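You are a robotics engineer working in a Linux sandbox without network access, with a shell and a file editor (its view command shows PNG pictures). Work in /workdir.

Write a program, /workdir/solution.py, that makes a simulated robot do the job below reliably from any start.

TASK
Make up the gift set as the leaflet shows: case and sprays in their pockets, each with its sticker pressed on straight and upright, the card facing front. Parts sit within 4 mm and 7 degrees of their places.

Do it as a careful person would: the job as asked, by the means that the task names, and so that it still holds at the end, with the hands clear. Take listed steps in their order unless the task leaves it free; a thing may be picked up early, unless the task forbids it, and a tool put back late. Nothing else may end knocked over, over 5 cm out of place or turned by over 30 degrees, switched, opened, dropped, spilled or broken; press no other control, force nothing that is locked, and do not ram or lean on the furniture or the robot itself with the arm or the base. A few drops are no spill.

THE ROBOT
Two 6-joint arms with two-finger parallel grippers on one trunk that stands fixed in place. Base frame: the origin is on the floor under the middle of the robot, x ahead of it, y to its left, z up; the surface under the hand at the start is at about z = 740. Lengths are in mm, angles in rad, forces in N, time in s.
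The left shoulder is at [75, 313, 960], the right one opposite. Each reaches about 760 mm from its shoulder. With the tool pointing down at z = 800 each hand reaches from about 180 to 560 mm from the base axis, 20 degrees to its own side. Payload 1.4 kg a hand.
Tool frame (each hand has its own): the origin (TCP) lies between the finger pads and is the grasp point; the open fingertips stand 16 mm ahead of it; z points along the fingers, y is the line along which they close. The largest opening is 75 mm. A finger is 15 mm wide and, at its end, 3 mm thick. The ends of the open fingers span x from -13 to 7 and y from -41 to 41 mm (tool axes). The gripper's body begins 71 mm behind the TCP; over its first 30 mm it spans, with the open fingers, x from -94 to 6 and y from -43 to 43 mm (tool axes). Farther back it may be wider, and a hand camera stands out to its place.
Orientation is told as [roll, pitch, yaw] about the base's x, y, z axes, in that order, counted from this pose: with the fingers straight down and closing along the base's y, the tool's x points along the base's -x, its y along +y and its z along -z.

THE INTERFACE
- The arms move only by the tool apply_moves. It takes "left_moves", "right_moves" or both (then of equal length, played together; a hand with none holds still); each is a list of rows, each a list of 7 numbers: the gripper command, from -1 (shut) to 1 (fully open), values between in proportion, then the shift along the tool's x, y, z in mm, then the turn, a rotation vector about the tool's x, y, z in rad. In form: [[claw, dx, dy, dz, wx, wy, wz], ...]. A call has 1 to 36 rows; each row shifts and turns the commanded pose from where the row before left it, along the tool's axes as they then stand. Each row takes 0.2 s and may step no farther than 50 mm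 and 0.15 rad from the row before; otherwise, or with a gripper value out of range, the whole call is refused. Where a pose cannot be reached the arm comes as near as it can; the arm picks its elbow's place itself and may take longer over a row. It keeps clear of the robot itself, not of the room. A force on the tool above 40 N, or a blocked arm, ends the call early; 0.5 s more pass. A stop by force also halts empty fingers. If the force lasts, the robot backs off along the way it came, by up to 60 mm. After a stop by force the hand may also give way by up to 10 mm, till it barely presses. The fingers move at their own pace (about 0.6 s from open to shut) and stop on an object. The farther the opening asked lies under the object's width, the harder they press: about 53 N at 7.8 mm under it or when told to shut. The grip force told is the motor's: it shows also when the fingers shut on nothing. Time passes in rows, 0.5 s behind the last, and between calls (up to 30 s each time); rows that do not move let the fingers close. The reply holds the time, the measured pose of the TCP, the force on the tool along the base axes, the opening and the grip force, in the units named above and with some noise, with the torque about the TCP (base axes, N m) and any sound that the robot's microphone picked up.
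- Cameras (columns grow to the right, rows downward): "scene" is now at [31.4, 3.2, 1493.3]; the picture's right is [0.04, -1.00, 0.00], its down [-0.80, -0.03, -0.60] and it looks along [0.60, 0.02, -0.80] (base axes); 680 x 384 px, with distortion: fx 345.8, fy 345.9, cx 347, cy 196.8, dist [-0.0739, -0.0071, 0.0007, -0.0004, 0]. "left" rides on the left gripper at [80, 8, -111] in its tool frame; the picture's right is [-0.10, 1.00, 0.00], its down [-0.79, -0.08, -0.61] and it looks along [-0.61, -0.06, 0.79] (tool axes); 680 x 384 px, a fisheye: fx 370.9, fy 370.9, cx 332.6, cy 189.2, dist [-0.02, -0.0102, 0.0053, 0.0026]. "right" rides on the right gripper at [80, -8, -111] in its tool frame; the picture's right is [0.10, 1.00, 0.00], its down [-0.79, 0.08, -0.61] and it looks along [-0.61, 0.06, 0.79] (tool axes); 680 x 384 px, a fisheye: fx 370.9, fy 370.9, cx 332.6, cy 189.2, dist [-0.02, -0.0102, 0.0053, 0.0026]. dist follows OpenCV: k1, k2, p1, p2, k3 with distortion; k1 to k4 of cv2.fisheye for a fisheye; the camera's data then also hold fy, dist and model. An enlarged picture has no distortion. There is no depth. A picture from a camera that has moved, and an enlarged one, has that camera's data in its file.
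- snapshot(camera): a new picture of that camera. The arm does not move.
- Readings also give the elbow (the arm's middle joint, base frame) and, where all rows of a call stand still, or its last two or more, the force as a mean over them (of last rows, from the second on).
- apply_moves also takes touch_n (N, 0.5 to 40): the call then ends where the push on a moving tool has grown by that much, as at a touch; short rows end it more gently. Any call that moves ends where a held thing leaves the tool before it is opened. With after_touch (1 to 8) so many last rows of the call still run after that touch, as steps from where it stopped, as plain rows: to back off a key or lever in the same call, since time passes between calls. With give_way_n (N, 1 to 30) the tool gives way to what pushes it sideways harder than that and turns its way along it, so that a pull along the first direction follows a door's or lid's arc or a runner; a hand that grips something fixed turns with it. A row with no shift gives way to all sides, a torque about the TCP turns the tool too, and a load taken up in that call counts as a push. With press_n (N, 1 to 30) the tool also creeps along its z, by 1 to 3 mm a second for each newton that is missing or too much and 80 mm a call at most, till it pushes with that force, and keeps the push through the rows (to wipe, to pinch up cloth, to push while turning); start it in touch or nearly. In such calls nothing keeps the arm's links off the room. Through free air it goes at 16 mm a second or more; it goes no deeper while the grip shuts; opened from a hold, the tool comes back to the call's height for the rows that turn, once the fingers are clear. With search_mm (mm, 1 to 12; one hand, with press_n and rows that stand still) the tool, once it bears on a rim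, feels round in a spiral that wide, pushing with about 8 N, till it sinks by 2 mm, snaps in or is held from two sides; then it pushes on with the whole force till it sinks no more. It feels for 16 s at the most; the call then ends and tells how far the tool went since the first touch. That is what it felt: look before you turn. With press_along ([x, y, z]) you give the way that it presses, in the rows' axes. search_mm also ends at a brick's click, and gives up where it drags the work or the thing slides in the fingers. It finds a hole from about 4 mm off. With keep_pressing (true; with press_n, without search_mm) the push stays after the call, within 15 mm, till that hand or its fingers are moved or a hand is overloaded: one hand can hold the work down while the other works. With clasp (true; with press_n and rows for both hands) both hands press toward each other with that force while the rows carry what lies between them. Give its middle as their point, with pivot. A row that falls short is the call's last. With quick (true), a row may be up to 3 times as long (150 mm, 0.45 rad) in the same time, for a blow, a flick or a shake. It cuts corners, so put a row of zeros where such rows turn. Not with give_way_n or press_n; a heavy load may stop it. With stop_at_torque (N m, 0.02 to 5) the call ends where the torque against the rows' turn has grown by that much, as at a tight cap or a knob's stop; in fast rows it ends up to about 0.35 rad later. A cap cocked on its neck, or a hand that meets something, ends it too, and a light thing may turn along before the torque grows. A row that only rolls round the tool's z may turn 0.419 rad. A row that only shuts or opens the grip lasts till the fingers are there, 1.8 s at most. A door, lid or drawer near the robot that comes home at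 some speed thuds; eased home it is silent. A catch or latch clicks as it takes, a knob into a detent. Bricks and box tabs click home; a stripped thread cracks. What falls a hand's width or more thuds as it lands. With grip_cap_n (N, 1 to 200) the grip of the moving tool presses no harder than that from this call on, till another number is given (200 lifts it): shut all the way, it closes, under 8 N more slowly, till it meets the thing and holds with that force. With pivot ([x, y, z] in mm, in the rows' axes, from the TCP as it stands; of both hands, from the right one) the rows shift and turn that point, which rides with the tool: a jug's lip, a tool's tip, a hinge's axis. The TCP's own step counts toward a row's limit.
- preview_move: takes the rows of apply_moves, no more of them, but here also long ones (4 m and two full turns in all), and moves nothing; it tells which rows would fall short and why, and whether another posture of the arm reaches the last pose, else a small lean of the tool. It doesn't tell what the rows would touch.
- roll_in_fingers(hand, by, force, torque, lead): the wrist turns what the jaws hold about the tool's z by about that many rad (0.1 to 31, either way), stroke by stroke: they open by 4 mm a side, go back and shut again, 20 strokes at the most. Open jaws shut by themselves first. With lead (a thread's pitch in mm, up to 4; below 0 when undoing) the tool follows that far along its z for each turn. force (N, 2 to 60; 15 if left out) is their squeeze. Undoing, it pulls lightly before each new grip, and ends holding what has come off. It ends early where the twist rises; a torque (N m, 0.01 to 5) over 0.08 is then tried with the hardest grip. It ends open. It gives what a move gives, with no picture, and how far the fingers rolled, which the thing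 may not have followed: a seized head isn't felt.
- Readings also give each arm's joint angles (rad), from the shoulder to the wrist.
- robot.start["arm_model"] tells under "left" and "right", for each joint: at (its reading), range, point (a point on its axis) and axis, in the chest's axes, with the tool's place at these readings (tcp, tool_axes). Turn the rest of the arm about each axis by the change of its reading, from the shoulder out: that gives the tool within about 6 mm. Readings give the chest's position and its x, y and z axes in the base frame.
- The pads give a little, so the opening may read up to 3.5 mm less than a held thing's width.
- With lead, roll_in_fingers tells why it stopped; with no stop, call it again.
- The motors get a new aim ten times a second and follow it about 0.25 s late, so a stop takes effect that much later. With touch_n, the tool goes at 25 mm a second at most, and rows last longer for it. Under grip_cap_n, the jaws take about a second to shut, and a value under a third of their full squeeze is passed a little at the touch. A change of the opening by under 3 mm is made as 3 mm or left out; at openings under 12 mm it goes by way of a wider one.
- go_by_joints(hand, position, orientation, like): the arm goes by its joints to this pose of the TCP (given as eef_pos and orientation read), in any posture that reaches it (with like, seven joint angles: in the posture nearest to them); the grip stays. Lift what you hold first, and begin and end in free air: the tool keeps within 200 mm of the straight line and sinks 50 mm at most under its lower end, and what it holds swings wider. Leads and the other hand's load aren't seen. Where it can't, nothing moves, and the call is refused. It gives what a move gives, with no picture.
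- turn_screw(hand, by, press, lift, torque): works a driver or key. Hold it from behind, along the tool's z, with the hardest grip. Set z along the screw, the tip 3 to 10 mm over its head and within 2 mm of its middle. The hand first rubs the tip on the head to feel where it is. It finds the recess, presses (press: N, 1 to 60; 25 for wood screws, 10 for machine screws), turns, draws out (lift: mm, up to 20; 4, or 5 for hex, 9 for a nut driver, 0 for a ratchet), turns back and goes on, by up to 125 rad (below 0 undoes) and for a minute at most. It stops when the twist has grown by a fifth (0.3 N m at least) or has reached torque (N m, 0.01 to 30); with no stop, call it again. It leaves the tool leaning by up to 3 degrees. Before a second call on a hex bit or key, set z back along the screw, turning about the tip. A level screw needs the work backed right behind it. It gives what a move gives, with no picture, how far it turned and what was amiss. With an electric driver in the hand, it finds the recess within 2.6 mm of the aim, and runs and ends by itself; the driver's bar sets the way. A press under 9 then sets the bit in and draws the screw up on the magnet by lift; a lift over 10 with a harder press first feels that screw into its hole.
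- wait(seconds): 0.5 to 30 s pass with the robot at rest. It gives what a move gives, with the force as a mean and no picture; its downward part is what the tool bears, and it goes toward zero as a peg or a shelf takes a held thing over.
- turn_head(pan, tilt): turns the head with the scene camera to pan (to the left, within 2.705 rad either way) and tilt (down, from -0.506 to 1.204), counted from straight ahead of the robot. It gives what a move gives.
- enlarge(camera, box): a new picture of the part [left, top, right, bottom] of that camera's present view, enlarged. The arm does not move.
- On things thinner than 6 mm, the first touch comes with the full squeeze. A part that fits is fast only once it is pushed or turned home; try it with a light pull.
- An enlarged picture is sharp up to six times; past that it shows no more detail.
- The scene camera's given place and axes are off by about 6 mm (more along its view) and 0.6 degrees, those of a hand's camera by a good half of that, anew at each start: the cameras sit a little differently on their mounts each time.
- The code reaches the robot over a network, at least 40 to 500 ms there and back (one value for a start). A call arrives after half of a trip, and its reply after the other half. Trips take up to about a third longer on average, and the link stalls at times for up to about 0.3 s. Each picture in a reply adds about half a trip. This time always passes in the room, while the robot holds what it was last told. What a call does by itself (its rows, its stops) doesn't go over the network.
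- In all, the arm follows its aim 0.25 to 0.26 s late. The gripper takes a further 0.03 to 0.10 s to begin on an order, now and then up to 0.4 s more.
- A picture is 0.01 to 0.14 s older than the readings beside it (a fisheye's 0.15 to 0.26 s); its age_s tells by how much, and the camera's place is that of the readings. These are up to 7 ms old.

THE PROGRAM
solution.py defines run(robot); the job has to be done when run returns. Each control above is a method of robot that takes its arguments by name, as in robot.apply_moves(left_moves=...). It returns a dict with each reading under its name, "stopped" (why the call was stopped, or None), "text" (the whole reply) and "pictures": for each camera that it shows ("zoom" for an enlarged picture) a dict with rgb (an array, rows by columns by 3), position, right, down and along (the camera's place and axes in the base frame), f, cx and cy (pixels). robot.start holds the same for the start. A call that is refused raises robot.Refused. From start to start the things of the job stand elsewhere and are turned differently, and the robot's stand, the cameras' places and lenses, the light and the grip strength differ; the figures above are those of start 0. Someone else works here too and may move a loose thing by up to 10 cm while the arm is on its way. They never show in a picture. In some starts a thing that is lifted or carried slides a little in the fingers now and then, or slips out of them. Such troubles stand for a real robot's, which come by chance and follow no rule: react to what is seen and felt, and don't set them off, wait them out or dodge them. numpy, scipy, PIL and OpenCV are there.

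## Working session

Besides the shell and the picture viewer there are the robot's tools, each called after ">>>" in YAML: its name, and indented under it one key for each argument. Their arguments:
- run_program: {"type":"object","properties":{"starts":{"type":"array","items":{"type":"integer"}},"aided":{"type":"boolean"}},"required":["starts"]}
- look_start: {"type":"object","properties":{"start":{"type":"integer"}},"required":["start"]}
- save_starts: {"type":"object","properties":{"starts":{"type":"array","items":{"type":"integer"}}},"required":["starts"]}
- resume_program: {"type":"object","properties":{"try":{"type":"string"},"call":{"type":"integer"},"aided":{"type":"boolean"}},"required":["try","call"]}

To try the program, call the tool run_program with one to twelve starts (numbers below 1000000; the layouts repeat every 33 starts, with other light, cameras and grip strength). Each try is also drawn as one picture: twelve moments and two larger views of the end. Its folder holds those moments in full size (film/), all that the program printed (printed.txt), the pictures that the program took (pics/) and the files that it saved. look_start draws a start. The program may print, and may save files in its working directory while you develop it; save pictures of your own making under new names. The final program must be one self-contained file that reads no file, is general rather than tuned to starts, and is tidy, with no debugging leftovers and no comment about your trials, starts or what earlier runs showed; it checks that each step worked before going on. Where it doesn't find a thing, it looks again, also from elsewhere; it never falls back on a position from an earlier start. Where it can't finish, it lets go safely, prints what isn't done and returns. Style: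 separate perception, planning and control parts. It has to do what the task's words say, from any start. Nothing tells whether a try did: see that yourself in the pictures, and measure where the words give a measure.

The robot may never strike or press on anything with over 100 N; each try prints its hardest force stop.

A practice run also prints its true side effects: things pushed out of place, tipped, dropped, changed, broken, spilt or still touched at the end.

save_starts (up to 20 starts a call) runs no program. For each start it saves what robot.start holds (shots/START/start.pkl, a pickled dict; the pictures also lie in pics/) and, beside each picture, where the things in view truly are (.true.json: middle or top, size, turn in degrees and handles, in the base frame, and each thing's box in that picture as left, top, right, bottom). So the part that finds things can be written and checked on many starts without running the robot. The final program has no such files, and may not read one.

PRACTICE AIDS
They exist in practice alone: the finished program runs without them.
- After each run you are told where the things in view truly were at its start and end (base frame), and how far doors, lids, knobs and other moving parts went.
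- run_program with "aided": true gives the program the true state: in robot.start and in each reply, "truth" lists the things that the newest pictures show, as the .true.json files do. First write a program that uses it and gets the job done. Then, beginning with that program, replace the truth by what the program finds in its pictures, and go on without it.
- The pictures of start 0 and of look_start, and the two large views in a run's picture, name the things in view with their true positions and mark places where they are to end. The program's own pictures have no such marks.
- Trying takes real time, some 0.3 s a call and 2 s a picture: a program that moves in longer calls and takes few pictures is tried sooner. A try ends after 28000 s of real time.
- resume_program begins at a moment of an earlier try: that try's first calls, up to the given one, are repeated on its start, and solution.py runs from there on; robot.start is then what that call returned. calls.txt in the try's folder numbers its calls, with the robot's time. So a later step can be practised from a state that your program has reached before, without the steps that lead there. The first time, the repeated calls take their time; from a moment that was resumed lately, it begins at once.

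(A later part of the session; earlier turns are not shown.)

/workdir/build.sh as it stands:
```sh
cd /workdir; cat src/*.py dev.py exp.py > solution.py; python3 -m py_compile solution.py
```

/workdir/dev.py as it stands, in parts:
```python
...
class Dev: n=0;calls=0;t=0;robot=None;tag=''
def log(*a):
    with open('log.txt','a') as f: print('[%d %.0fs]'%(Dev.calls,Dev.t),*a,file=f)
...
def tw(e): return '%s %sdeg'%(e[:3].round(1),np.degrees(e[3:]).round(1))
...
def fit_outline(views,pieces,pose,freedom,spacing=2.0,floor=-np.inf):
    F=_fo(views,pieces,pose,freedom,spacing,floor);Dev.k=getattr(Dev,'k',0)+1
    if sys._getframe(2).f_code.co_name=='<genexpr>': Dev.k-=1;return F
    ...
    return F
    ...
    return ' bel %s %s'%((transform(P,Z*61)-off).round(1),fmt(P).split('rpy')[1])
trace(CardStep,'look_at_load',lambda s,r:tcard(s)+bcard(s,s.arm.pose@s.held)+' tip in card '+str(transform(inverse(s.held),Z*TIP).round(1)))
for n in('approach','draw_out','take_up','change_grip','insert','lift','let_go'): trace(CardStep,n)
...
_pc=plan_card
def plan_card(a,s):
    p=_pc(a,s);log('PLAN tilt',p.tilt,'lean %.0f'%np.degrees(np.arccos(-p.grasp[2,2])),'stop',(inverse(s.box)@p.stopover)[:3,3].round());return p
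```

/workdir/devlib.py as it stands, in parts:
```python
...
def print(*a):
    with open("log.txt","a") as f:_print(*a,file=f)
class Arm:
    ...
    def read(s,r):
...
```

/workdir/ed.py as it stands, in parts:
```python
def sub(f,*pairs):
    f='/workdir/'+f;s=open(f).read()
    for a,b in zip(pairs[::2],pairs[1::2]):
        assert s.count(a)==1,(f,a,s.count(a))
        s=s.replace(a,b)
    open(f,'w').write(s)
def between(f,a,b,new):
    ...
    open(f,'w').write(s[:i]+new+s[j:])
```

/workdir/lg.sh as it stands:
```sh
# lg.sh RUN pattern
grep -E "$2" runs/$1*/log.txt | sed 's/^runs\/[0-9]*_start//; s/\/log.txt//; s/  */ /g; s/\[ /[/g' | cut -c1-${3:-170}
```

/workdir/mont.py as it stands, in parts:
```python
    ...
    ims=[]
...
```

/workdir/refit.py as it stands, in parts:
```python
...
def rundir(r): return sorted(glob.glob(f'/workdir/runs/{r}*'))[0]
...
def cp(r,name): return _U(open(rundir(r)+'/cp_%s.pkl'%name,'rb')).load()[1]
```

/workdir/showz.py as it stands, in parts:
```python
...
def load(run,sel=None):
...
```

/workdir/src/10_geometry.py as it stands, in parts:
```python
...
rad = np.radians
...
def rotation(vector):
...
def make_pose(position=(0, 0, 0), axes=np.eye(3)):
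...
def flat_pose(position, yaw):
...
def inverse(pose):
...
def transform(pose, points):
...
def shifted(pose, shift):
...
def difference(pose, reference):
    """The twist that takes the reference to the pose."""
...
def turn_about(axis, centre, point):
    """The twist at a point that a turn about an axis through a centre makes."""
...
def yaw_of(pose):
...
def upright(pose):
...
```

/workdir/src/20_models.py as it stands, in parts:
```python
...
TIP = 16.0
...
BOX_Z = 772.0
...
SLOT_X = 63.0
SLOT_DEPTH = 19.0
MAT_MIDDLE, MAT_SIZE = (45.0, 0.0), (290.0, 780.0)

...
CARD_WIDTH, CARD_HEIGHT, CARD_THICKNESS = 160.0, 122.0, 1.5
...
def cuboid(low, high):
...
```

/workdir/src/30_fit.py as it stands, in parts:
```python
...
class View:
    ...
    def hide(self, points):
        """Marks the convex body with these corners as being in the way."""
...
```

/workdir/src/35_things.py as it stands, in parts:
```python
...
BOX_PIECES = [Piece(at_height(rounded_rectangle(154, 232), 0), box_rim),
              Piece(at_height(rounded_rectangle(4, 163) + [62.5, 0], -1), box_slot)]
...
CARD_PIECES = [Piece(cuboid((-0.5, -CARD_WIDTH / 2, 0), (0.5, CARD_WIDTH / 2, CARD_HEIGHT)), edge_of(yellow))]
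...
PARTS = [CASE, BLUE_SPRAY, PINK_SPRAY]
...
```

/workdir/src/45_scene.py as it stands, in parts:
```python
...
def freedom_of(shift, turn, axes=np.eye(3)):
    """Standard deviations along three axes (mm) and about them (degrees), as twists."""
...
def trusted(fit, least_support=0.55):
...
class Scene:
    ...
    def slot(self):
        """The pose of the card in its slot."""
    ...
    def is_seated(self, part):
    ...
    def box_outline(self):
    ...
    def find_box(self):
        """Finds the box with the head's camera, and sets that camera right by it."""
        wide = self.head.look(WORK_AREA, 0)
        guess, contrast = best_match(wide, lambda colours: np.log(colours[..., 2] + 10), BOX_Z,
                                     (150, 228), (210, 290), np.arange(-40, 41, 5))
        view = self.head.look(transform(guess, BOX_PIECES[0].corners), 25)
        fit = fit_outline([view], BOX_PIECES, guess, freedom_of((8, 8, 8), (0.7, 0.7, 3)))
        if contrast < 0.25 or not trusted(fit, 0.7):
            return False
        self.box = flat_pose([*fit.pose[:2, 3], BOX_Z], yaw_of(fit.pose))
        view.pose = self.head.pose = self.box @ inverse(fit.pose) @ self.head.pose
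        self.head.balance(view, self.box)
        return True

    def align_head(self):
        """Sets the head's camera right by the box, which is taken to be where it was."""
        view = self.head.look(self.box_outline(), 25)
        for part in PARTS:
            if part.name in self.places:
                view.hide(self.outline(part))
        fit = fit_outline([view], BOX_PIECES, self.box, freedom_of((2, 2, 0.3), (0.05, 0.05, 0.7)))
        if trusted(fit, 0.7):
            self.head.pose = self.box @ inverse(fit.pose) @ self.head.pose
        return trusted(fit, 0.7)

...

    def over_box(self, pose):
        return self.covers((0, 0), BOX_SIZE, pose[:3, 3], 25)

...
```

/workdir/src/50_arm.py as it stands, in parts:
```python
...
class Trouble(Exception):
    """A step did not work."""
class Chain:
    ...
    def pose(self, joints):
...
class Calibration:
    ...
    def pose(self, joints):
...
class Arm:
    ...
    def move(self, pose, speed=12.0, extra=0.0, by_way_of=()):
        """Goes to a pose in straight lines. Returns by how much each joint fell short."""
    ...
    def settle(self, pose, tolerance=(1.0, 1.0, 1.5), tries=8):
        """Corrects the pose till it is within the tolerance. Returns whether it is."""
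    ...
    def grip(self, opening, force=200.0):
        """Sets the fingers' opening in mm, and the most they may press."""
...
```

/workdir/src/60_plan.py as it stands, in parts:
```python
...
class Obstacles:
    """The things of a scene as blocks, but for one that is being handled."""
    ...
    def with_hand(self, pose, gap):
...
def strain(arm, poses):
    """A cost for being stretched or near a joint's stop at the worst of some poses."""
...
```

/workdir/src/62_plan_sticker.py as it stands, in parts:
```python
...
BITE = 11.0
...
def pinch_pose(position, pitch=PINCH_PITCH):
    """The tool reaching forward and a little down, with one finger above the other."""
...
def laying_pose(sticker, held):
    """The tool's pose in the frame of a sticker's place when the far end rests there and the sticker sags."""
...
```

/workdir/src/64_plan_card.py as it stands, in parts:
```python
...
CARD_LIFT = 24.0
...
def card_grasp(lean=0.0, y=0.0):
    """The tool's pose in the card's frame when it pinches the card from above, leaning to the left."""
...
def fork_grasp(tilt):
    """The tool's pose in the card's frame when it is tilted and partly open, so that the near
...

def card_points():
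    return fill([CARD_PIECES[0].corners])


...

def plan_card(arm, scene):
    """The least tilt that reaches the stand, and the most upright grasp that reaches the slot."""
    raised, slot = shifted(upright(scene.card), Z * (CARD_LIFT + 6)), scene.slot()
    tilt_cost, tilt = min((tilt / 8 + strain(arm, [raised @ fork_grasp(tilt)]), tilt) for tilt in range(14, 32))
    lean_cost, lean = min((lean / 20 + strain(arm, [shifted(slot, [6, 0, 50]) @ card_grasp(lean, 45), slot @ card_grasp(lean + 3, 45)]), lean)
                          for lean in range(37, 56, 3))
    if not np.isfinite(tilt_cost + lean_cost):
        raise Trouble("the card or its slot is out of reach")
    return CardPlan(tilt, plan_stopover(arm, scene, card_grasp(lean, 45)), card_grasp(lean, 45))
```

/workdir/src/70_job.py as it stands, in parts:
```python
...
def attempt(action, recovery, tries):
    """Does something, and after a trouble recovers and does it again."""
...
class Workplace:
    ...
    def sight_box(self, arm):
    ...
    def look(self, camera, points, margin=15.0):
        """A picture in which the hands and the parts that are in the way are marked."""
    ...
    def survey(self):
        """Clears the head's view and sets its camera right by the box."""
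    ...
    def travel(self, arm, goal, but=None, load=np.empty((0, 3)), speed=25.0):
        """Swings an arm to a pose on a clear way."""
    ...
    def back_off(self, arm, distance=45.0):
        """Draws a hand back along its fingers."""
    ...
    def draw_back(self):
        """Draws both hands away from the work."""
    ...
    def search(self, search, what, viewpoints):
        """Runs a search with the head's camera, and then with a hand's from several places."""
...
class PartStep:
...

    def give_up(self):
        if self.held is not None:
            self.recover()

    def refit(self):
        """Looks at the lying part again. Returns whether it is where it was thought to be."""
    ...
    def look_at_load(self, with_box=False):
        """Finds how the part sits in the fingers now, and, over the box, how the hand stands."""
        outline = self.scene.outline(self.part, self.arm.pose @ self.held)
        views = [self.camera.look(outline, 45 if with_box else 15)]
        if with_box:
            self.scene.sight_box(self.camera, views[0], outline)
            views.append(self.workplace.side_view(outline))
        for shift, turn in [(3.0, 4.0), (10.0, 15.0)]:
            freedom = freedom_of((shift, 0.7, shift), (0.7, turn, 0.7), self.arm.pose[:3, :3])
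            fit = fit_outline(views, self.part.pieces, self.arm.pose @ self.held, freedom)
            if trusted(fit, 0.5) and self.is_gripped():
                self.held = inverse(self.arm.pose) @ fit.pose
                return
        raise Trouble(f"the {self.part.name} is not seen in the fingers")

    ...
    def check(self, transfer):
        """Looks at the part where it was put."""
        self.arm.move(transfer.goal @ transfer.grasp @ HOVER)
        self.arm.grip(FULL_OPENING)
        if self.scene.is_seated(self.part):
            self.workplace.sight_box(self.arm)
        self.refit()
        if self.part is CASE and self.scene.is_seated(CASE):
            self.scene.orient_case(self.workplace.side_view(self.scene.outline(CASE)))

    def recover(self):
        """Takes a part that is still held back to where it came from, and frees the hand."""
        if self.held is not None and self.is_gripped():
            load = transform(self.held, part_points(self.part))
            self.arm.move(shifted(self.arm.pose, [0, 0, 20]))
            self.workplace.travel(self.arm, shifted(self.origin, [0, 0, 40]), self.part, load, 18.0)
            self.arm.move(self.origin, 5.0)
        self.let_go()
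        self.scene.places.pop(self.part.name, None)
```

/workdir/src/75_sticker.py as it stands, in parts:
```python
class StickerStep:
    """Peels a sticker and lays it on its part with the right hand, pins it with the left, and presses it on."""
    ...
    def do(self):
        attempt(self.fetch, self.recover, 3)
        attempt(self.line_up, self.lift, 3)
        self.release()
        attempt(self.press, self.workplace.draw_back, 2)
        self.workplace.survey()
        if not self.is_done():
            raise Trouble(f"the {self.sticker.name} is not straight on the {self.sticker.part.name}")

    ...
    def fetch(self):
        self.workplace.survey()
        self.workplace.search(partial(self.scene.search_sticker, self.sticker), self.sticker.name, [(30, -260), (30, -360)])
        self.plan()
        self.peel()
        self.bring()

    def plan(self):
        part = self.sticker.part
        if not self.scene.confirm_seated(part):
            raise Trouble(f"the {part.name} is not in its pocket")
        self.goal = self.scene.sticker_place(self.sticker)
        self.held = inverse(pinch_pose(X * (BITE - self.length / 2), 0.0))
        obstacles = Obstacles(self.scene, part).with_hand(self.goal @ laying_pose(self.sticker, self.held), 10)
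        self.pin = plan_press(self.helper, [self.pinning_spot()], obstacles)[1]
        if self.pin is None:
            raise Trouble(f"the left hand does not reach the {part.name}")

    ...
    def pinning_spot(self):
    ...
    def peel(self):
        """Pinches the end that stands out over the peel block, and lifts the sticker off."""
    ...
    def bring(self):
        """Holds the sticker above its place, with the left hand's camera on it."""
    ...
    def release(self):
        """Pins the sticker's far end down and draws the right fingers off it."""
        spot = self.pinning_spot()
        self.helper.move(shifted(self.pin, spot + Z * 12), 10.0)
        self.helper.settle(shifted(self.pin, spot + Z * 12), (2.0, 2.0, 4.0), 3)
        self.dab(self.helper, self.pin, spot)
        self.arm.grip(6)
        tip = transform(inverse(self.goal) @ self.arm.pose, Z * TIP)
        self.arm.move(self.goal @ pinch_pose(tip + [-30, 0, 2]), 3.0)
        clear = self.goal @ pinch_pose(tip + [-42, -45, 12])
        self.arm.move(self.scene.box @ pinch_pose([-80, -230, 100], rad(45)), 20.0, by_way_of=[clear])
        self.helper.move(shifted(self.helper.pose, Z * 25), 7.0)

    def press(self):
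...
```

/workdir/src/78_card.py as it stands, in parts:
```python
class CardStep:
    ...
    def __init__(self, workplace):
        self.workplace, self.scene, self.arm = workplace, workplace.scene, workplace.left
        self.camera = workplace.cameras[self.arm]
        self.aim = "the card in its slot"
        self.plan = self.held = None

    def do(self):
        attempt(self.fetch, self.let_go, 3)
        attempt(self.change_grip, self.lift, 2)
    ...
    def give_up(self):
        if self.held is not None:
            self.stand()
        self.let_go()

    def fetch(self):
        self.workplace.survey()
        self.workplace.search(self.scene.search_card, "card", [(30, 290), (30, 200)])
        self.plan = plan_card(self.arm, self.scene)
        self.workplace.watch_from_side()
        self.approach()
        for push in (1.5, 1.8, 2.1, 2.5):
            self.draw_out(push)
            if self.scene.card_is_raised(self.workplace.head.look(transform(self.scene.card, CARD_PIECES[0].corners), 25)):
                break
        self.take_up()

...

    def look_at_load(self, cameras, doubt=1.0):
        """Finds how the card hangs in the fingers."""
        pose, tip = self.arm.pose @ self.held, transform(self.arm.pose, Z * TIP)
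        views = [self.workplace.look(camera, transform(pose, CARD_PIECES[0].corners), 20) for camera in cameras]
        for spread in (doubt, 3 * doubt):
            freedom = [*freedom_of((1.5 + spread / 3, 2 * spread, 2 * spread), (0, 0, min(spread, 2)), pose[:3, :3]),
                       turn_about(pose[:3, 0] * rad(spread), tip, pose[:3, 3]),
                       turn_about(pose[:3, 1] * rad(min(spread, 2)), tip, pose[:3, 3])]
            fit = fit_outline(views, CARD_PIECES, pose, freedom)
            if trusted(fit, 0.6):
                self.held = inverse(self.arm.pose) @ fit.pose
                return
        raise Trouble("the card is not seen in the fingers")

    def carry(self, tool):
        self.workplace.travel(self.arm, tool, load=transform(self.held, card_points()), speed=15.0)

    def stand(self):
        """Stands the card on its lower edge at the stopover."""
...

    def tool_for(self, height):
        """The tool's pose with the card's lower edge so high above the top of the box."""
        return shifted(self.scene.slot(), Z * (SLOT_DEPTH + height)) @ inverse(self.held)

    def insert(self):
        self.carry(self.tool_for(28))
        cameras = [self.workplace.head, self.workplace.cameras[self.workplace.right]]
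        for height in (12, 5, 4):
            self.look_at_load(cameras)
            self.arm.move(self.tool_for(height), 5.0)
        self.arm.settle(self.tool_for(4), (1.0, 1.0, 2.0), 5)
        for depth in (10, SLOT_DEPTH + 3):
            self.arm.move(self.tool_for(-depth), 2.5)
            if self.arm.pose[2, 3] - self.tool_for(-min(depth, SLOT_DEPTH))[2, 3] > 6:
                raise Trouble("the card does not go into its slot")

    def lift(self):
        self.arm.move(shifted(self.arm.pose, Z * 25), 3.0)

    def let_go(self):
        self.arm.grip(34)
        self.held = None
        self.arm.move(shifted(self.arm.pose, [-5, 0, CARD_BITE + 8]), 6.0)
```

```bash
cd /workdir
cat > /tmp/e.py <<'E'
import sys;sys.path.insert(0,'/workdir')
from ed import *
f='src/64_plan_card.py'
sub(f,'''def card_points():''','''def entering_card(scene, slant, height):
    """The card's pose on the way into its slot, leaning towards the robot (degrees), its lower edge so high above the box."""
    middle = Z * SLOT_DEPTH / 2
    return scene.slot() @ make_pose(middle, rotation(-Y * rad(slant))) @ make_pose(middle + Z * height)


def card_points():''')
between(f,'def plan_card(arm, scene):','    if not np.isfinite(tilt_cost','''def plan_slant(arm, scene, grasp):
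    """The cost of taking the card into its slot in a grasp, and the slant that keeps the arm from being stretched."""
    return min(((slant / 6) ** 2 + strain(arm, [entering_card(scene, slant, height) @ grasp for height in (28, -SLOT_DEPTH)]), slant)
               for slant in range(9))


def plan_card(arm, scene, reserve):
    """The least tilt that reaches the stand with some mm in reserve, and the most upright grasp that reaches the slot."""
    raised = shifted(upright(scene.card), [reserve, 0, CARD_LIFT + 6])
    tilt_cost, tilt = min((tilt / 8 + strain(arm, [raised @ fork_grasp(tilt)]), tilt) for tilt in range(14, 32))
    lean_cost, lean = min((lean / 30 + plan_slant(arm, scene, shifted(card_grasp(lean, 45), X * 4))[0], lean)
                          for lean in range(37, 56, 3))
''')
E
cat ed.py; python3 /tmp/e.py; tail -25 src/64_plan_card.py
```

```text
def sub(f,*pairs):
    f='/workdir/'+f;s=open(f).read()
    for a,b in zip(pairs[::2],pairs[1::2]):
        assert s.count(a)==1,(f,a,s.count(a))
        s=s.replace(a,b)
    open(f,'w').write(s)
def between(f,a,b,new):
    f='/workdir/'+f;s=open(f).read();assert s.count(a)==1,(f,a,s.count(a));i=s.index(a);j=s.index(b,i+1) if b else len(s)
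    open(f,'w').write(s[:i]+new+s[j:])
        for y in (270, 235, 305):
            spot = transform(scene.box, [x, y, 0])
            pose = flat_pose([*spot[:2], scene.ground(spot)], yaw_of(scene.box))
            tools = [pose @ card_grasp(), pose @ grasp]
            if (obstacles.clearance(card_points(), [shifted(pose, Z * 13)]) > 12 and obstacles.clearance(hand_points(10), tools) > 12
                    and strain(arm, [shifted(tool, Z * 40) for tool in tools]) < 0.5):
                return pose
    raise Trouble("there is no room to change the grip on the card")


def plan_slant(arm, scene, grasp):
    """The cost of taking the card into its slot in a grasp, and the slant that keeps the arm from being stretched."""
    return min(((slant / 6) ** 2 + strain(arm, [entering_card(scene, slant, height) @ grasp for height in (28, -SLOT_DEPTH)]), slant)
               for slant in range(9))


def plan_card(arm, scene, reserve):
    """The least tilt that reaches the stand with some mm in reserve, and the most upright grasp that reaches the slot."""
    raised = shifted(upright(scene.card), [reserve, 0, CARD_LIFT + 6])
    tilt_cost, tilt = min((tilt / 8 + strain(arm, [raised @ fork_grasp(tilt)]), tilt) for tilt in range(14, 32))
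    lean_cost, lean = min((lean / 30 + plan_slant(arm, scene, shifted(card_grasp(lean, 45), X * 4))[0], lean)
                          for lean in range(37, 56, 3))
    if not np.isfinite(tilt_cost + lean_cost):
        raise Trouble("the card or its slot is out of reach")
    return CardPlan(tilt, plan_stopover(arm, scene, card_grasp(lean, 45)), card_grasp(lean, 45))
```

```bash
cd /workdir && python3 - <<'E'
import re,glob,collections
for pat in ('fit_landmark','align_head','look_at_load','confirm_seated','fit ','fit_laid_sticker','fit_part'):
    v=[]
    for f in glob.glob('runs/061_*/log.txt'):
        if '16' in f: continue
        for l in open(f):
            m=re.search(r' fit \d+ %s ?v .*sup ([\d.]+) seen ([\d.]+)'%pat,l)
            if m: v.append((float(m[1]),float(m[2])))
    s=sorted(x[0] for x in v);e=sorted(x[1] for x in v)
    print(pat,len(v),'sup low',s[:8],'median',s[len(s)//2],'seen low',e[:5])
E
grep -h TROUBLE runs/061_*/log.txt | sed 's/.*TROUBLE//' | cut -c1-130 | sort | uniq -c; grep -l "left the tool" runs/0*/log.txt; grep -h "left the tool" runs/0*/log.txt | cut -c1-200 | head -5
```

```text
fit_landmark 402 sup low [0.13, 0.72, 0.73, 0.74, 0.74, 0.76, 0.78, 0.78] median 0.94 seen low [0.21, 0.22, 0.22, 0.23, 0.23]
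align_head 90 sup low [0.06, 0.69, 0.78, 0.78, 0.79, 0.8, 0.81, 0.82] median 0.99 seen low [0.68, 0.95, 0.98, 0.98, 0.98]
look_at_load 163 sup low [0.0, 0.0, 0.26, 0.46, 0.5, 0.52, 0.56, 0.58] median 0.82 seen low [0.65, 0.66, 0.66, 0.68, 0.68]
confirm_seated 125 sup low [0.36, 0.37, 0.37, 0.37, 0.37, 0.37, 0.37, 0.37] median 0.93 seen low [0.51, 0.51, 0.51, 0.51, 0.51]
fit  135 sup low [0.69, 0.69, 0.72, 0.74, 0.75, 0.8, 0.8, 0.81] median 0.96 seen low [0.74, 0.74, 0.75, 0.75, 0.76]
fit_laid_sticker 58 sup low [1.0, 1.0, 1.0, 1.0, 1.0, 1.0, 1.0, 1.0] median 1.0 seen low [1.0, 1.0, 1.0, 1.0, 1.0]
fit_part 147 sup low [0.28, 0.38, 0.43, 0.62, 0.66, 0.71, 0.71, 0.71] median 0.95 seen low [0.56, 0.67, 0.68, 0.68, 0.68]
      1  a pose is out of reach
      1  the blue spray is no longer where it was
      3  the blue spray is not in its pocket
      1  the card does not come out of its stand
      8  the card does not go into its slot
      1  the card is not seen in the fingers
      2  the card was not found
      2  the gift box was not found
     14  the left arm was stopped: it cannot go there
      1  the left arm was stopped: stopped in row 1 (left hand): the held thing left the tool; the commanded pose is now the measured one
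      1  the left arm was stopped: stopped in row 10 (left hand): the held thing left the tool; the commanded pose is now the measured one
      1  the left arm was stopped: stopped in row 11 (left hand): the held thing left the tool; the commanded pose is now the measured one
      2  the left arm was stopped: stopped in row 3 (left hand): the held thing left the tool; the commanded pose is now the measured one
      1  the left arm was stopped: stopped in row 4 (left hand): the held thing left the tool; the commanded pose is now the measured one
      2  the left arm was stopped: stopped in row 5 (left hand): the held thing left the tool; the commanded pose is now the measured one
      3  the left arm was stopped: stopped in row 6 (left hand): the held thing left the tool; the commanded pose is now the measured one
      2  the left arm was stopped: stopped in row 7 (left hand): the held thing left the tool; the commanded pose is now the measured one
      2  the left arm was stopped: stopped in row 8 (left hand): the held thing left the tool; the commanded pose is now the measured one
      1  the left arm was stopped: stopped in row 9 (left hand): the held thing left the tool; the commanded pose is now the measured one
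      1  the left hand has no clear way
      2  the navy sticker is not pressed on all over
      7  the pink spray does not go down
      7  the pink spray is not in its pocket
      3  the yellow case is not in its pocket
runs/019_start13/log.txt
runs/049_start10/log.txt
runs/050_start10/log.txt
runs/051_start10/log.txt
runs/052_start5/log.txt
runs/053_start14/log.txt
runs/053_start3/log.txt
runs/053_start9/log.txt
runs/056_start14/log.txt
runs/056_start5/log.txt
runs/056_start6/log.txt
runs/056_start9/log.txt
runs/057_start10/log.txt
runs/057_start13/log.txt
runs/057_start14/log.txt
runs/057_start5/log.txt
runs/057_start6/log.txt
runs/057_start9/log.txt
runs/058_start10/log.txt
runs/058_start13/log.txt
runs/058_start14/log.txt
runs/058_start5/log.txt
runs/058_start6/log.txt
runs/058_start9/log.txt
runs/060_start10/log.txt
runs/060_start13/log.txt
runs/060_start14/log.txt
runs/060_start5/log.txt
runs/060_start6/log.txt
runs/060_start9/log.txt
runs/061_start0/log.txt
runs/061_start1/log.txt
runs/061_start10/log.txt
runs/061_start11/log.txt
runs/061_start12/log.txt
runs/061_start15/log.txt
runs/061_start16/log.txt
runs/061_start2/log.txt
runs/061_start4/log.txt
runs/061_start5/log.txt
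runs/061_start7/log.txt
runs/061_start8/log.txt
runs/062_start1/log.txt
runs/063_start0/log.txt
runs/063_start3/log.txt
[130 187s] STOPPED apply_moves stopped in row 6 (left hand): the held thing left the tool; the commanded pose is now the measured one
[130 187s] TEXT ['stopped in row 6 (left hand): the held thing left the tool; the commanded pose is now the measured one']
[435 731s] STOPPED apply_moves stopped in row 1 (left hand): the held thing left the tool; the commanded pose is now the measured one
[435 731s] TEXT ['stopped in row 1 (left hand): the held thing left the tool; the commanded pose is now the measured one']
[435 731s] TROUBLE the left arm was stopped: stopped in row 1 (left hand): the held thing left the tool; the commanded pose is now the measured one
```

```bash
cd /workdir && sh lg.sh 061_start5 'CHECKPOINT|TROUBLE|LAID' 140 | head -14; awk '$1>=0' runs/061_start5/moves.txt | grep -n -E ' (press|release) ' | sed 's/  */ /g' | cut -c1-140 | sed -n 5,12p; cat > /tmp/a.py <<'E'
exec(open('/workdir/refit.py').read())
np.set_printoptions(precision=2,suppress=True,linewidth=200)
W=cp('061_start5','orange_st')
f=open(rundir('061_start5')+'/stiff.pkl','rb');L=[]
while True:
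    try:L.append(pickle.load(f))
    except EOFError:break
P=[l for l in L if l[5] in('push','dab')]
print(len(P))
for s,cmd,j,F,T,by in P[14:50:2]:
    A=W.left if s=='left' else W.right
    print(s,j,transform(inverse(W.scene.box)@A.calibration.pose(j),Z*TIP).round(1),F)
E
python3 /tmp/a.py
```

```text
[39 54s] CHECKPOINT yellow call 39
[77 105s] CHECKPOINT blue call 77
[100 146s] TROUBLE the left arm was stopped: it cannot go there
[102 148s] TROUBLE the left arm was stopped: it cannot go there
[102 148s] CHECKPOINT pink call 102
[104 153s] TROUBLE the left arm was stopped: it cannot go there
[106 155s] TROUBLE the left arm was stopped: it cannot go there
[106 155s] CHECKPOINT green_st call 106
[108 157s] TROUBLE the left arm was stopped: it cannot go there
[117 173s] TROUBLE the pink spray is not in its pocket
[121 173s] TROUBLE the pink spray is not in its pocket
[121 173s] CHECKPOINT navy_st call 121
[204 414s] TROUBLE the navy sticker is not pressed on all over
[255 597s] TROUBLE the navy sticker is not pressed on all over
39:165 r press to [532.8 -49.9 809.6] len 33.4 err [-4.3 -3.7 -8.5] [-1. 1.2 0. ]deg F [-2.6 -1. 1. ] gap 0.0
40:204 r press to [465.1 -21. 829.5] len 30.0 err [ 0.2 -1. -1.9] [-0.6 0.3 -0. ]deg F [-1.3 -0.6 -2.5] gap 0.0
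42:211 r press to [532.8 -49.9 809.6] len 34.8 err [-1.1 -1.6 -5.2] [-0.3 0.4 0. ]deg F [-11.8 -7.3 -1.3] gap 0.0
43:255 r press to [466.4 -19.7 828.7] len 30.0 err [-0.1 -0.5 -1.1] [-0.3 0.2 -0. ]deg F [-0.8 -0.5 -2.4] gap 0.0
64:305 l release to [ 493.5 -115.5 822. ] len 72.5 err [-1.8 1.1 0.7] [-0.1 0. -0.3]deg F [-8. 7.3 0.2] gap 0.0
66:309 r release to [ 417.8 -117.8 810. ] len 29.7 err [ 0.5 -1.5 1.3] [-0.1 0.2 -0. ]deg F [ 2.8 0.7 -3.6] gap 6.1
67:310 r release to [ 420.6 -268.9 883.3] len 166.1 err [2.7 0.1 2.5] [0.3 0. 0.5]deg F [ 1.4 0.7 -4.5] gap 6.1
68:311 l release to [ 494.4 -115. 834.3] len 25.0 err [-1.2 0.6 -1.1] [ 0.2 0.4 -0.1]deg F [-1.5 1.1 -3.1] gap 0.0
97
right [ 0.55  1.01  1.01  0.94  1.43 -1.  ] [-0.4 -8.5  8.6] [4.1, 3.6, 12.1]
right [ 0.61  1.07  0.88  0.99  1.45 -0.94] [-6.2 22.7  9. ] [6.2, 3.3, 10.9]
right [ 0.56  0.98  1.07  0.91  1.43 -0.99] [-7.8 -8.4  8.6] [-2.5, -0.7, 7.8]
right [ 0.62  1.04  0.94  0.96  1.45 -0.93] [-13.9  22.7   8.7] [-3.4, -4.1, 9.2]
right [ 0.57  0.95  1.12  0.88  1.43 -0.98] [-13.1  -6.6   8.9] [4.0, 3.5, 12.7]
right [ 0.63  1.    1.02  0.92  1.45 -0.92] [-22.   21.6   8.6] [-6.4, -6.5, 8.9]
right [ 0.6   0.95  1.11  0.88  1.43 -0.95] [-21.8   6.    9. ] [4.0, 4.8, 11.7]
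right [ 0.6   0.9   1.21  0.84  1.45 -0.95] [-31.   -6.1   9.2] [-2.3, -0.9, 11.9]
right [ 0.61  0.92  1.17  0.85  1.44 -0.94] [-29.7   5.7   9.4] [1.8, 2.2, 10.8]
right [ 0.61  0.87  1.26  0.81  1.45 -0.95] [-36.   -5.2   9.3] [3.1, 3.0, 13.1]
right [ 0.62  0.9   1.21  0.83  1.44 -0.93] [-36.3   6.3   9.4] [2.7, 3.3, 11.5]
right [ 0.61  0.85  1.31  0.79  1.44 -0.94] [-43.9  -5.7   9.6] [2.8, 1.6, 9.7]
right [ 0.66  0.9   1.22  0.83  1.44 -0.89] [-49.4  22.5   9.7] [-4.0, -2.8, 9.7]
right [ 0.54  1.12  0.8   1.03  1.43 -1.01] [20.5 -4.9  7.4] [-3.3, -2.5, 9.3]
right [ 0.57  1.16  0.72  1.06  1.45 -0.98] [17.7 10.6  8.3] [5.2, 3.6, 12.7]
right [ 0.55  1.07  0.88  0.99  1.43 -1.  ] [11.5 -3.3  8.4] [5.2, 3.1, 11.1]
right [ 0.57  1.11  0.81  1.03  1.44 -0.99] [12.1  6.7  8.3] [-0.2, 2.8, 12.6]
right [ 0.6   1.15  0.73  1.06  1.44 -0.95] [ 5.8 24.5  8.2] [-0.1, -0.1, 11.2]
```

```bash
cd /workdir && cat > /tmp/e.py <<'E'
import sys;sys.path.insert(0,'/workdir')
from ed import *
f='src/78_card.py'
sub(f,'''        self.plan = self.held = None

    def do''','''        self.plan = self.held = None
        self.reserve = self.slant = 0

    def do''',
'''        self.plan = plan_card(self.arm, self.scene)
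''','''        self.plan = plan_card(self.arm, self.scene, self.reserve)
        self.reserve += 10
''',
'''        if self.held is not None:
            self.stand()
        self.let_go()
''','''        if self.held is not None:
            for action in (self.lift, self.stand):
                with suppress(Trouble):
                    action()
        self.let_go()
''')
between(f,'    def look_at_load(self, cameras, doubt=1.0):','    def carry(','''    def look_at_load(self, cameras, doubt=1.0):
        """Finds how the card hangs in the fingers."""
        pose, tip = self.arm.pose @ self.held, transform(self.arm.pose, Z * TIP)
        views = [self.workplace.look(camera, transform(pose, CARD_PIECES[0].corners), 20) for camera in cameras]
        for spread, least_support in [(doubt, 0.85), (3 * doubt, 0.6)]:
            across = 1.8 * spread if len(views) > 1 else 2.5
            freedom = [*freedom_of((across, 2 * spread, 2 * spread), (0, 0, min(spread, 2)), pose[:3, :3]),
                       turn_about(pose[:3, 0] * rad(spread), tip, pose[:3, 3]),
                       turn_about(pose[:3, 1] * rad(min(spread, 2)), tip, pose[:3, 3])]
            fit = fit_outline(views, CARD_PIECES, pose, freedom)
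            if trusted(fit, least_support):
                self.held = inverse(self.arm.pose) @ fit.pose
                return
        raise Trouble("the card is not seen in the fingers")

''')
between(f,'    def tool_for(self, height):','    def let_go(','''    def tool_for(self, height):
        """The tool's pose with the card's lower edge so high above the top of the box."""
        return entering_card(self.scene, self.slant, height) @ inverse(self.held)

    def choose_slant(self):
        self.slant = plan_slant(self.arm, self.scene, inverse(self.held))[1]

    def insert(self):
        cameras = [self.workplace.head, self.workplace.cameras[self.workplace.right]]
        self.choose_slant()
        self.carry(self.tool_for(30))
        self.look_at_load(cameras)
        self.choose_slant()
        for height in (14, 6):
            self.arm.move(self.tool_for(height), 5.0)
            self.look_at_load(cameras)
        self.arm.settle(self.tool_for(4), (1.0, 1.0, 2.0), 6)
        for depth in (10, min(SLOT_DEPTH, SLOT_PLAY / rad(self.slant + 0.1))):
            self.arm.move(self.tool_for(-depth - 2), 2.5)
            if self.arm.pose[2, 3] - self.tool_for(-depth)[2, 3] > 5:
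                raise Trouble("the card does not go into its slot")

    def lift(self):
        self.arm.move(shifted(self.arm.pose, [-8, 0, 30]), 3.0, by_way_of=[shifted(self.arm.pose, [-1.5, 0, 15])])

''')
sub('src/20_models.py','SLOT_DEPTH = 19.0\n','SLOT_DEPTH, SLOT_PLAY = 19.0, 1.4\n')

f='src/45_scene.py'
sub(f,'''        view = self.head.look(transform(guess, BOX_PIECES[0].corners), 25)
        fit = fit_outline([view], BOX_PIECES, guess''','''        view = self.head.look(transform(guess, BOX_PIECES[0].corners), 25)
        self.hide_card(view)
        fit = fit_outline([view], BOX_PIECES, guess''',
'''        self.box = flat_pose([*fit.pose[:2, 3], BOX_Z], yaw_of(fit.pose))
        view.pose''','''        seated = [part for part in PARTS if self.is_seated(part)]
        before, self.box = self.box, flat_pose([*fit.pose[:2, 3], BOX_Z], yaw_of(fit.pose))
        for part in seated:
            self.places[part.name] = self.box @ inverse(before) @ self.places[part.name]
        view.pose''',
'''        view = self.head.look(self.box_outline(), 25)
        for part''','''        view = self.head.look(self.box_outline(), 25)
        self.hide_card(view)
        for part''',
'''    def over_box(self, pose):''','''    def hide_card(self, view):
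        if self.card is not None:
            view.hide(transform(self.card, cuboid((-10, -CARD_WIDTH / 2, 0), (10, CARD_WIDTH / 2, CARD_HEIGHT))))

    def over_box(self, pose):''')
sub('dev.py','''def plan_card(a,s):
    p=_pc(a,s)''','''def plan_card(a,s,r):
    p=_pc(a,s,r)''',
'''+' tip in card '+''','''+' slant %d el %.2f'%(s.slant,s.arm.joints[2])+' tip in card '+''')
open('/workdir/dev.py','a').write('''_dab=StickerStep.dab
def _dab2(s,arm,tool,point):
    r=_dab(s,arm,tool,point)
    with open('dabs.txt','a') as f: print(Dev.calls,s.sticker.name[:4],arm.side[0],r,tw(difference(arm.pose,shifted(tool,point))),'F',arm.force,'j',arm.joints,file=f)
    return r
StickerStep.dab=_dab2
''')
E
python3 /tmp/e.py && cp exp_full.py exp.py && sh build.sh && python3 -c "import solution" && cat src/10_geometry.py | sed -n 1,99p | grep -E "^def " && sed -n 1,183p src/30_fit.py | grep -n -A12 "def hide"
```

```text
def unit(vector):
def rotation(vector):
def rotation_vector(matrix):
def make_pose(position=(0, 0, 0), axes=np.eye(3)):
def flat_pose(position, yaw):
def axes_from(z, y):
def inverse(pose):
def transform(pose, points):
def shifted(pose, shift):
def displaced(pose, twist):
def difference(pose, reference):
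def turn_about(axis, centre, point):
def yaw_of(pose):
def upright(pose):
def wrapped(angle):
def ramp(value, low, high):
def rounded_rectangle(length, width, radius=0.0):
def at_height(outline, z):
49:    def hide(self, points):
50-        """Marks the convex body with these corners as being in the way."""
51-        pixels = self.project(points)
52-        self.hidden.append(pixels[hull_order(pixels)])
53-
54-
55-def hull_order(pixels):
56-    return cv2.convexHull(pixels.astype(np.float32), returnPoints=False).ravel()
57-
58-
59-def outward_normals(polygon):
60-    along = np.roll(polygon, -1, 0) - polygon
61-    return np.column_stack([along[:, 1], -along[:, 0]]) / (norm(along, axis=1)[:, None] + 1e-9)
```

```bash
cd /workdir && cat > /tmp/e.py <<'E'
import sys;sys.path.insert(0,'/workdir')
from ed import *
f='src/75_sticker.py'
sub(f,'''        attempt(self.fetch, self.recover, 3)
        attempt(self.line_up, self.lift, 3)
        self.release()
''','''        attempt(self.fetch, self.workplace.draw_back, 4)
        attempt(self.line_up, self.lift, 3)
        attempt(self.release, self.unpin, 2)
''',
'''    def give_up(self):
        self.workplace.draw_back()
''','''    def give_up(self):
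        if self.held is not None:
            self.arm.grip(12)
        self.workplace.draw_back()
''',
'''        self.workplace.search(partial(self.scene.search_sticker, self.sticker), self.sticker.name, [(30, -260), (30, -360)])
        self.plan()
        self.peel()
        self.bring()
''','''        self.plan()
        search = partial(self.scene.search_sticker, self.sticker)
        if self.held is None:
            self.workplace.search(search, self.sticker.name, [(30, -260), (30, -360)])
        if self.held is None or search(self.workplace.head):
            self.peel()
        self.bring()
''',
'''        self.held = inverse(pinch_pose(X * (BITE - self.length / 2), 0.0))
        obstacles = Obstacles(self.scene, part).with_hand(self.goal @ laying_pose(self.sticker, self.held), 10)
''','''        held = inverse(pinch_pose(X * (BITE - self.length / 2), 0.0))
        obstacles = Obstacles(self.scene, part).with_hand(self.goal @ laying_pose(self.sticker, held), 10)
''',
'''        self.workplace.sight_box(self.arm)
        self.workplace.travel(self.helper, shifted(self.pin, self.pinning_spot() - X * 12) @ make_pose([-8, 0, -80]))
        self.helper.grip(0)
        self.workplace.sight_box(self.helper)
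        self.look_at_load()

    def recover(self):
        self.workplace.draw_back()
''','''        sighted = self.workplace.sight_box(self.arm)
        self.workplace.travel(self.helper, shifted(self.pin, self.pinning_spot() - X * 12) @ make_pose([-8, 0, -80]))
        self.helper.grip(0)
        if not (self.workplace.sight_box(self.helper) or sighted):
            raise Trouble("the gift box is no longer where it was")
        self.look_at_load()
''',
'''        self.helper.move(shifted(self.helper.pose, Z * 25), 7.0)
''','''        self.held = None
        self.unpin()

    def unpin(self):
        self.helper.move(shifted(self.helper.pose, Z * 25), 7.0)
''')
f='src/70_job.py'
sub(f,'''            self.scene.sight_box(self.camera, views[0], outline)
            views.append''','''            if not (self.scene.sight_box(self.camera, views[0], outline) or self.workplace.sight_box(self.workplace.right)):
                raise Trouble("the gift box is no longer where it was")
            views.append''',
'''        """Takes a part that is still held back to where it came from, and frees the hand."""
''','''        """Takes a part that is still held back to where it came from, frees the hand and looks around."""
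        with suppress(Trouble):
            self.workplace.back_off(self.workplace.right, 50)
''',
'''        self.scene.places.pop(self.part.name, None)

''' if False else '''        self.let_go()
        self.scene.places.pop(self.part.name, None)''','''        self.let_go()
        self.scene.places.pop(self.part.name, None)
        self.workplace.survey()''')
E
python3 /tmp/e.py && sh build.sh && python3 -c "import solution"
```

```text
(no output)
```

>>> run_program:
  starts: [5,15,16,1,2,6,14,19]
  aided: true

```text
start 5: the program ran to its end; ended at 847 s after 445 calls; force stops 0; side effects: none; picture: runs/066_start5/film.png
truly, at the start (base frame, mm): yellow mask case middle [490.0, 142.0, 759.0], turned -88.0 degrees; pink pocket spray middle [503.0, 337.0, 765.0], turned 28.0 degrees; blue pocket spray middle [496.0, 219.0, 765.0], turned -86.0 degrees; navy sticker middle [556.0, -310.0, 814.0], turned -90.0 degrees; green sticker middle [543.0, -370.0, 814.0], turned -90.0 degrees; orange sticker middle [543.0, -250.0, 814.0], turned -90.0 degrees; yellow greeting card middle [628.0, 240.0, 811.0], turned -90.0 degrees; pen pot middle [-15.0, 580.0, 799.0], turned 180.0 degrees; sticker peel block middle [572.0, -310.0, 781.0], turned -90.0 degrees
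truly, at the end (base frame, mm): yellow mask case middle [487.0, -47.0, 774.0], turned -90.0 degrees; pink pocket spray middle [488.0, 29.0, 777.0], turned -90.0 degrees; blue pocket spray middle [487.0, -135.0, 777.0], turned -90.0 degrees; navy sticker middle [486.0, -46.0, 785.0], turned -90.0 degrees; green sticker middle [466.0, 37.0, 794.0], turned -91.0 degrees; orange sticker middle [466.0, -128.0, 794.0], turned -91.0 degrees; yellow greeting card middle [561.0, -46.0, 814.0], turned -90.0 degrees; pen pot middle [-15.0, 580.0, 799.0], turned 180.0 degrees; sticker peel block middle [572.0, -310.0, 781.0], turned -90.0 degrees; marker pen middle [-70.0, 710.0, 759.0], turned -172.0 degrees
The gift set is made up.

start 15: the program ran to its end; ended at 747 s after 416 calls; force stops 0; side effects: none; picture: runs/066_start15/film.png
truly, at the start (base frame, mm): yellow mask case middle [490.0, 192.0, 759.0], turned -88.0 degrees; pink pocket spray middle [499.0, 347.0, 765.0], turned -95.0 degrees; blue pocket spray middle [496.0, 269.0, 765.0], turned -86.0 degrees; navy sticker middle [556.0, -260.0, 814.0], turned -90.0 degrees; green sticker middle [543.0, -320.0, 814.0], turned -90.0 degrees; orange sticker middle [543.0, -200.0, 814.0], turned -90.0 degrees; yellow greeting card middle [628.0, 290.0, 811.0], turned -90.0 degrees; pen pot middle [-15.0, 630.0, 799.0], turned 180.0 degrees; sticker peel block middle [572.0, -260.0, 781.0], turned -90.0 degrees; marker pen middle [-70.0, 760.0, 759.0], turned -172.0 degrees
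truly, at the end (base frame, mm): yellow mask case middle [488.0, 4.0, 774.0], turned -90.0 degrees; pink pocket spray middle [489.0, 79.0, 777.0], turned -90.0 degrees; blue pocket spray middle [490.0, -87.0, 777.0], turned -90.0 degrees; navy sticker middle [489.0, 4.0, 785.0], turned -90.0 degrees; green sticker middle [468.0, 87.0, 794.0], turned -90.0 degrees; orange sticker middle [469.0, -78.0, 794.0], turned -90.0 degrees; yellow greeting card middle [561.0, 4.0, 814.0], turned -90.0 degrees; pen pot middle [-15.0, 630.0, 799.0], turned 180.0 degrees; sticker peel block middle [571.0, -260.0, 781.0], turned -90.0 degrees
The gift set is made up.

start 16: the program ran to its end; ended at 891 s after 431 calls; force stops 0; side effects: none; picture: runs/066_start16/film.png
truly, at the start (base frame, mm): yellow mask case middle [490.0, 142.0, 759.0], turned -88.0 degrees; pink pocket spray middle [499.0, 297.0, 765.0], turned -95.0 degrees; blue pocket spray middle [496.0, 219.0, 765.0], turned -86.0 degrees; navy sticker middle [556.0, -310.0, 814.0], turned -90.0 degrees; green sticker middle [543.0, -370.0, 814.0], turned -90.0 degrees; orange sticker middle [543.0, -250.0, 814.0], turned -90.0 degrees; yellow greeting card middle [628.0, 240.0, 811.0], turned -90.0 degrees; pen pot middle [-15.0, 580.0, 799.0], turned 180.0 degrees; sticker peel block middle [572.0, -310.0, 781.0], turned -90.0 degrees
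truly, at the end (base frame, mm): yellow mask case middle [488.0, -47.0, 774.0], turned -90.0 degrees; pink pocket spray middle [488.0, 29.0, 777.0], turned -90.0 degrees; blue pocket spray middle [489.0, -136.0, 777.0], turned -90.0 degrees; navy sticker middle [488.0, -47.0, 785.0], turned -90.0 degrees; green sticker middle [467.0, 37.0, 794.0], turned -90.0 degrees; orange sticker middle [467.0, -127.0, 794.0], turned -90.0 degrees; yellow greeting card middle [562.0, -45.0, 814.0], turned -90.0 degrees; pen pot middle [-15.0, 580.0, 799.0], turned 180.0 degrees; sticker peel block middle [570.0, -310.0, 781.0], turned -90.0 degrees
The gift set is made up.

start 1: the program ran to its end; ended at 738 s after 425 calls; force stops 0; side effects: none; picture: runs/066_start1/film.png
truly, at the start (base frame, mm): yellow mask case middle [490.0, 142.0, 759.0], turned -88.0 degrees; pink pocket spray middle [480.0, 334.0, 765.0], turned 9.0 degrees; blue pocket spray middle [496.0, 219.0, 765.0], turned -86.0 degrees; navy sticker middle [556.0, -310.0, 814.0], turned -90.0 degrees; green sticker middle [543.0, -370.0, 814.0], turned -90.0 degrees; orange sticker middle [543.0, -250.0, 814.0], turned -90.0 degrees; yellow greeting card middle [628.0, 240.0, 811.0], turned -90.0 degrees; gift box middle [500.0, -45.0, 760.0], turned -90.0 degrees; sticker peel block middle [572.0, -310.0, 781.0], turned -90.0 degrees; gift set board middle [545.0, -45.0, 753.0], turned -90.0 degrees
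truly, at the end (base frame, mm): yellow mask case middle [488.0, -47.0, 774.0], turned -90.0 degrees; pink pocket spray middle [489.0, 29.0, 777.0], turned -90.0 degrees; blue pocket spray middle [489.0, -136.0, 777.0], turned -90.0 degrees; navy sticker middle [488.0, -46.0, 785.0], turned -90.0 degrees; green sticker middle [467.0, 36.0, 794.0], turned -90.0 degrees; orange sticker middle [467.0, -128.0, 794.0], turned -90.0 degrees; yellow greeting card middle [560.0, -46.0, 814.0], turned -90.0 degrees; sticker peel block middle [571.0, -310.0, 781.0], turned -90.0 degrees
The gift set is made up.

start 2: the program ran to its end; ended at 745 s after 455 calls; force stops 0; side effects: none; picture: runs/066_start2/film.png
truly, at the start (base frame, mm): yellow mask case middle [490.0, 242.0, 759.0], turned -88.0 degrees; pink pocket spray middle [517.0, 426.0, 765.0], turned -17.0 degrees; blue pocket spray middle [496.0, 319.0, 765.0], turned -86.0 degrees; navy sticker middle [556.0, -210.0, 814.0], turned -90.0 degrees; green sticker middle [543.0, -270.0, 814.0], turned -90.0 degrees; orange sticker middle [543.0, -150.0, 814.0], turned -90.0 degrees; yellow greeting card middle [628.0, 340.0, 811.0], turned -90.0 degrees; pen pot middle [-15.0, 680.0, 799.0], turned 180.0 degrees; sticker peel block middle [572.0, -210.0, 781.0], turned -90.0 degrees
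truly, at the end (base frame, mm): yellow mask case middle [488.0, 55.0, 774.0], turned -90.0 degrees; pink pocket spray middle [488.0, 129.0, 777.0], turned -90.0 degrees; blue pocket spray middle [487.0, -36.0, 777.0], turned -90.0 degrees; navy sticker middle [487.0, 54.0, 785.0], turned -90.0 degrees; green sticker middle [467.0, 136.0, 794.0], turned -90.0 degrees; orange sticker middle [467.0, -28.0, 794.0], turned -89.0 degrees; yellow greeting card middle [561.0, 54.0, 814.0], turned -90.0 degrees; pen pot middle [-15.0, 680.0, 799.0], turned 180.0 degrees; sticker peel block middle [571.0, -210.0, 781.0], turned -90.0 degrees
The gift set is made up.

start 6: the program ran to its end; ended at 793 s after 438 calls; force stops 0; side effects: none; picture: runs/066_start6/film.png
truly, at the start (base frame, mm): yellow mask case middle [490.0, 142.0, 759.0], turned -88.0 degrees; pink pocket spray middle [499.0, 297.0, 765.0], turned -95.0 degrees; blue pocket spray middle [496.0, 219.0, 765.0], turned -86.0 degrees; navy sticker middle [556.0, -310.0, 814.0], turned -90.0 degrees; green sticker middle [543.0, -370.0, 814.0], turned -90.0 degrees; orange sticker middle [543.0, -250.0, 814.0], turned -90.0 degrees; yellow greeting card middle [627.0, 240.0, 811.0], turned -90.0 degrees; gift box middle [500.0, -45.0, 760.0], turned -90.0 degrees; sticker peel block middle [572.0, -310.0, 781.0], turned -90.0 degrees; gift set board middle [545.0, -45.0, 753.0], turned -90.0 degrees
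truly, at the end (base frame, mm): yellow mask case middle [488.0, -47.0, 774.0], turned -90.0 degrees; pink pocket spray middle [489.0, 29.0, 777.0], turned -90.0 degrees; blue pocket spray middle [490.0, -136.0, 777.0], turned -90.0 degrees; navy sticker middle [488.0, -46.0, 785.0], turned -90.0 degrees; green sticker middle [468.0, 38.0, 794.0], turned -90.0 degrees; orange sticker middle [469.0, -128.0, 794.0], turned -90.0 degrees; yellow greeting card middle [561.0, -46.0, 814.0], turned -90.0 degrees; sticker peel block middle [572.0, -310.0, 781.0], turned -90.0 degrees
The gift set is made up.

start 14: the program ran to its end; ended at 771 s after 435 calls; force stops 0; side effects: none; picture: runs/066_start14/film.png
truly, at the start (base frame, mm): yellow mask case middle [490.0, 242.0, 759.0], turned -88.0 degrees; pink pocket spray middle [514.0, 420.0, 765.0], turned 20.0 degrees; blue pocket spray middle [496.0, 319.0, 765.0], turned -86.0 degrees; navy sticker middle [556.0, -210.0, 814.0], turned -90.0 degrees; green sticker middle [543.0, -270.0, 814.0], turned -90.0 degrees; orange sticker middle [543.0, -150.0, 814.0], turned -90.0 degrees; yellow greeting card middle [628.0, 340.0, 811.0], turned -90.0 degrees; pen pot middle [-15.0, 680.0, 799.0], turned 180.0 degrees; sticker peel block middle [572.0, -210.0, 781.0], turned -90.0 degrees
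truly, at the end (base frame, mm): yellow mask case middle [435.0, 45.0, 774.0], turned -82.0 degrees; pink pocket spray middle [425.0, 118.0, 777.0], turned -83.0 degrees; blue pocket spray middle [446.0, -44.0, 777.0], turned -82.0 degrees; navy sticker middle [435.0, 47.0, 785.0], turned -82.0 degrees; green sticker middle [402.0, 123.0, 794.0], turned -82.0 degrees; orange sticker middle [423.0, -39.0, 794.0], turned -82.0 degrees; yellow greeting card middle [626.0, 57.0, 749.0], turned -89.0 degrees; pen pot middle [-15.0, 680.0, 799.0], turned 180.0 degrees; sticker peel block middle [553.0, -207.0, 781.0], turned -82.0 degrees; gift box middle [446.0, 46.0, 760.0], turned -82.0 degrees
Gave up on 'the card in its slot': the card does not sit in its slot.
Not done: the card in its slot.

start 19: the program ran to its end; ended at 755 s after 432 calls; force stops 0; side effects: none; picture: runs/066_start19/film.png
truly, at the start (base frame, mm): yellow mask case middle [490.0, 242.0, 759.0], turned -88.0 degrees; pink pocket spray middle [506.0, 426.0, 765.0], turned 33.0 degrees; blue pocket spray middle [496.0, 319.0, 765.0], turned -86.0 degrees; navy sticker middle [556.0, -210.0, 814.0], turned -90.0 degrees; green sticker middle [543.0, -270.0, 814.0], turned -90.0 degrees; orange sticker middle [543.0, -150.0, 814.0], turned -90.0 degrees; yellow greeting card middle [628.0, 340.0, 811.0], turned -90.0 degrees; pen pot middle [-15.0, 680.0, 799.0], turned 180.0 degrees; sticker peel block middle [572.0, -210.0, 781.0], turned -90.0 degrees
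truly, at the end (base frame, mm): yellow mask case middle [490.0, 56.0, 774.0], turned -90.0 degrees; pink pocket spray middle [488.0, 131.0, 777.0], turned -90.0 degrees; blue pocket spray middle [488.0, -34.0, 777.0], turned -90.0 degrees; navy sticker middle [489.0, 56.0, 785.0], turned -90.0 degrees; green sticker middle [469.0, 137.0, 794.0], turned -89.0 degrees; orange sticker middle [467.0, -27.0, 794.0], turned -90.0 degrees; yellow greeting card middle [560.0, 56.0, 814.0], turned -90.0 degrees; pen pot middle [-15.0, 680.0, 799.0], turned 180.0 degrees; sticker peel block middle [571.0, -210.0, 781.0], turned -90.0 degrees
The gift set is made up.
```

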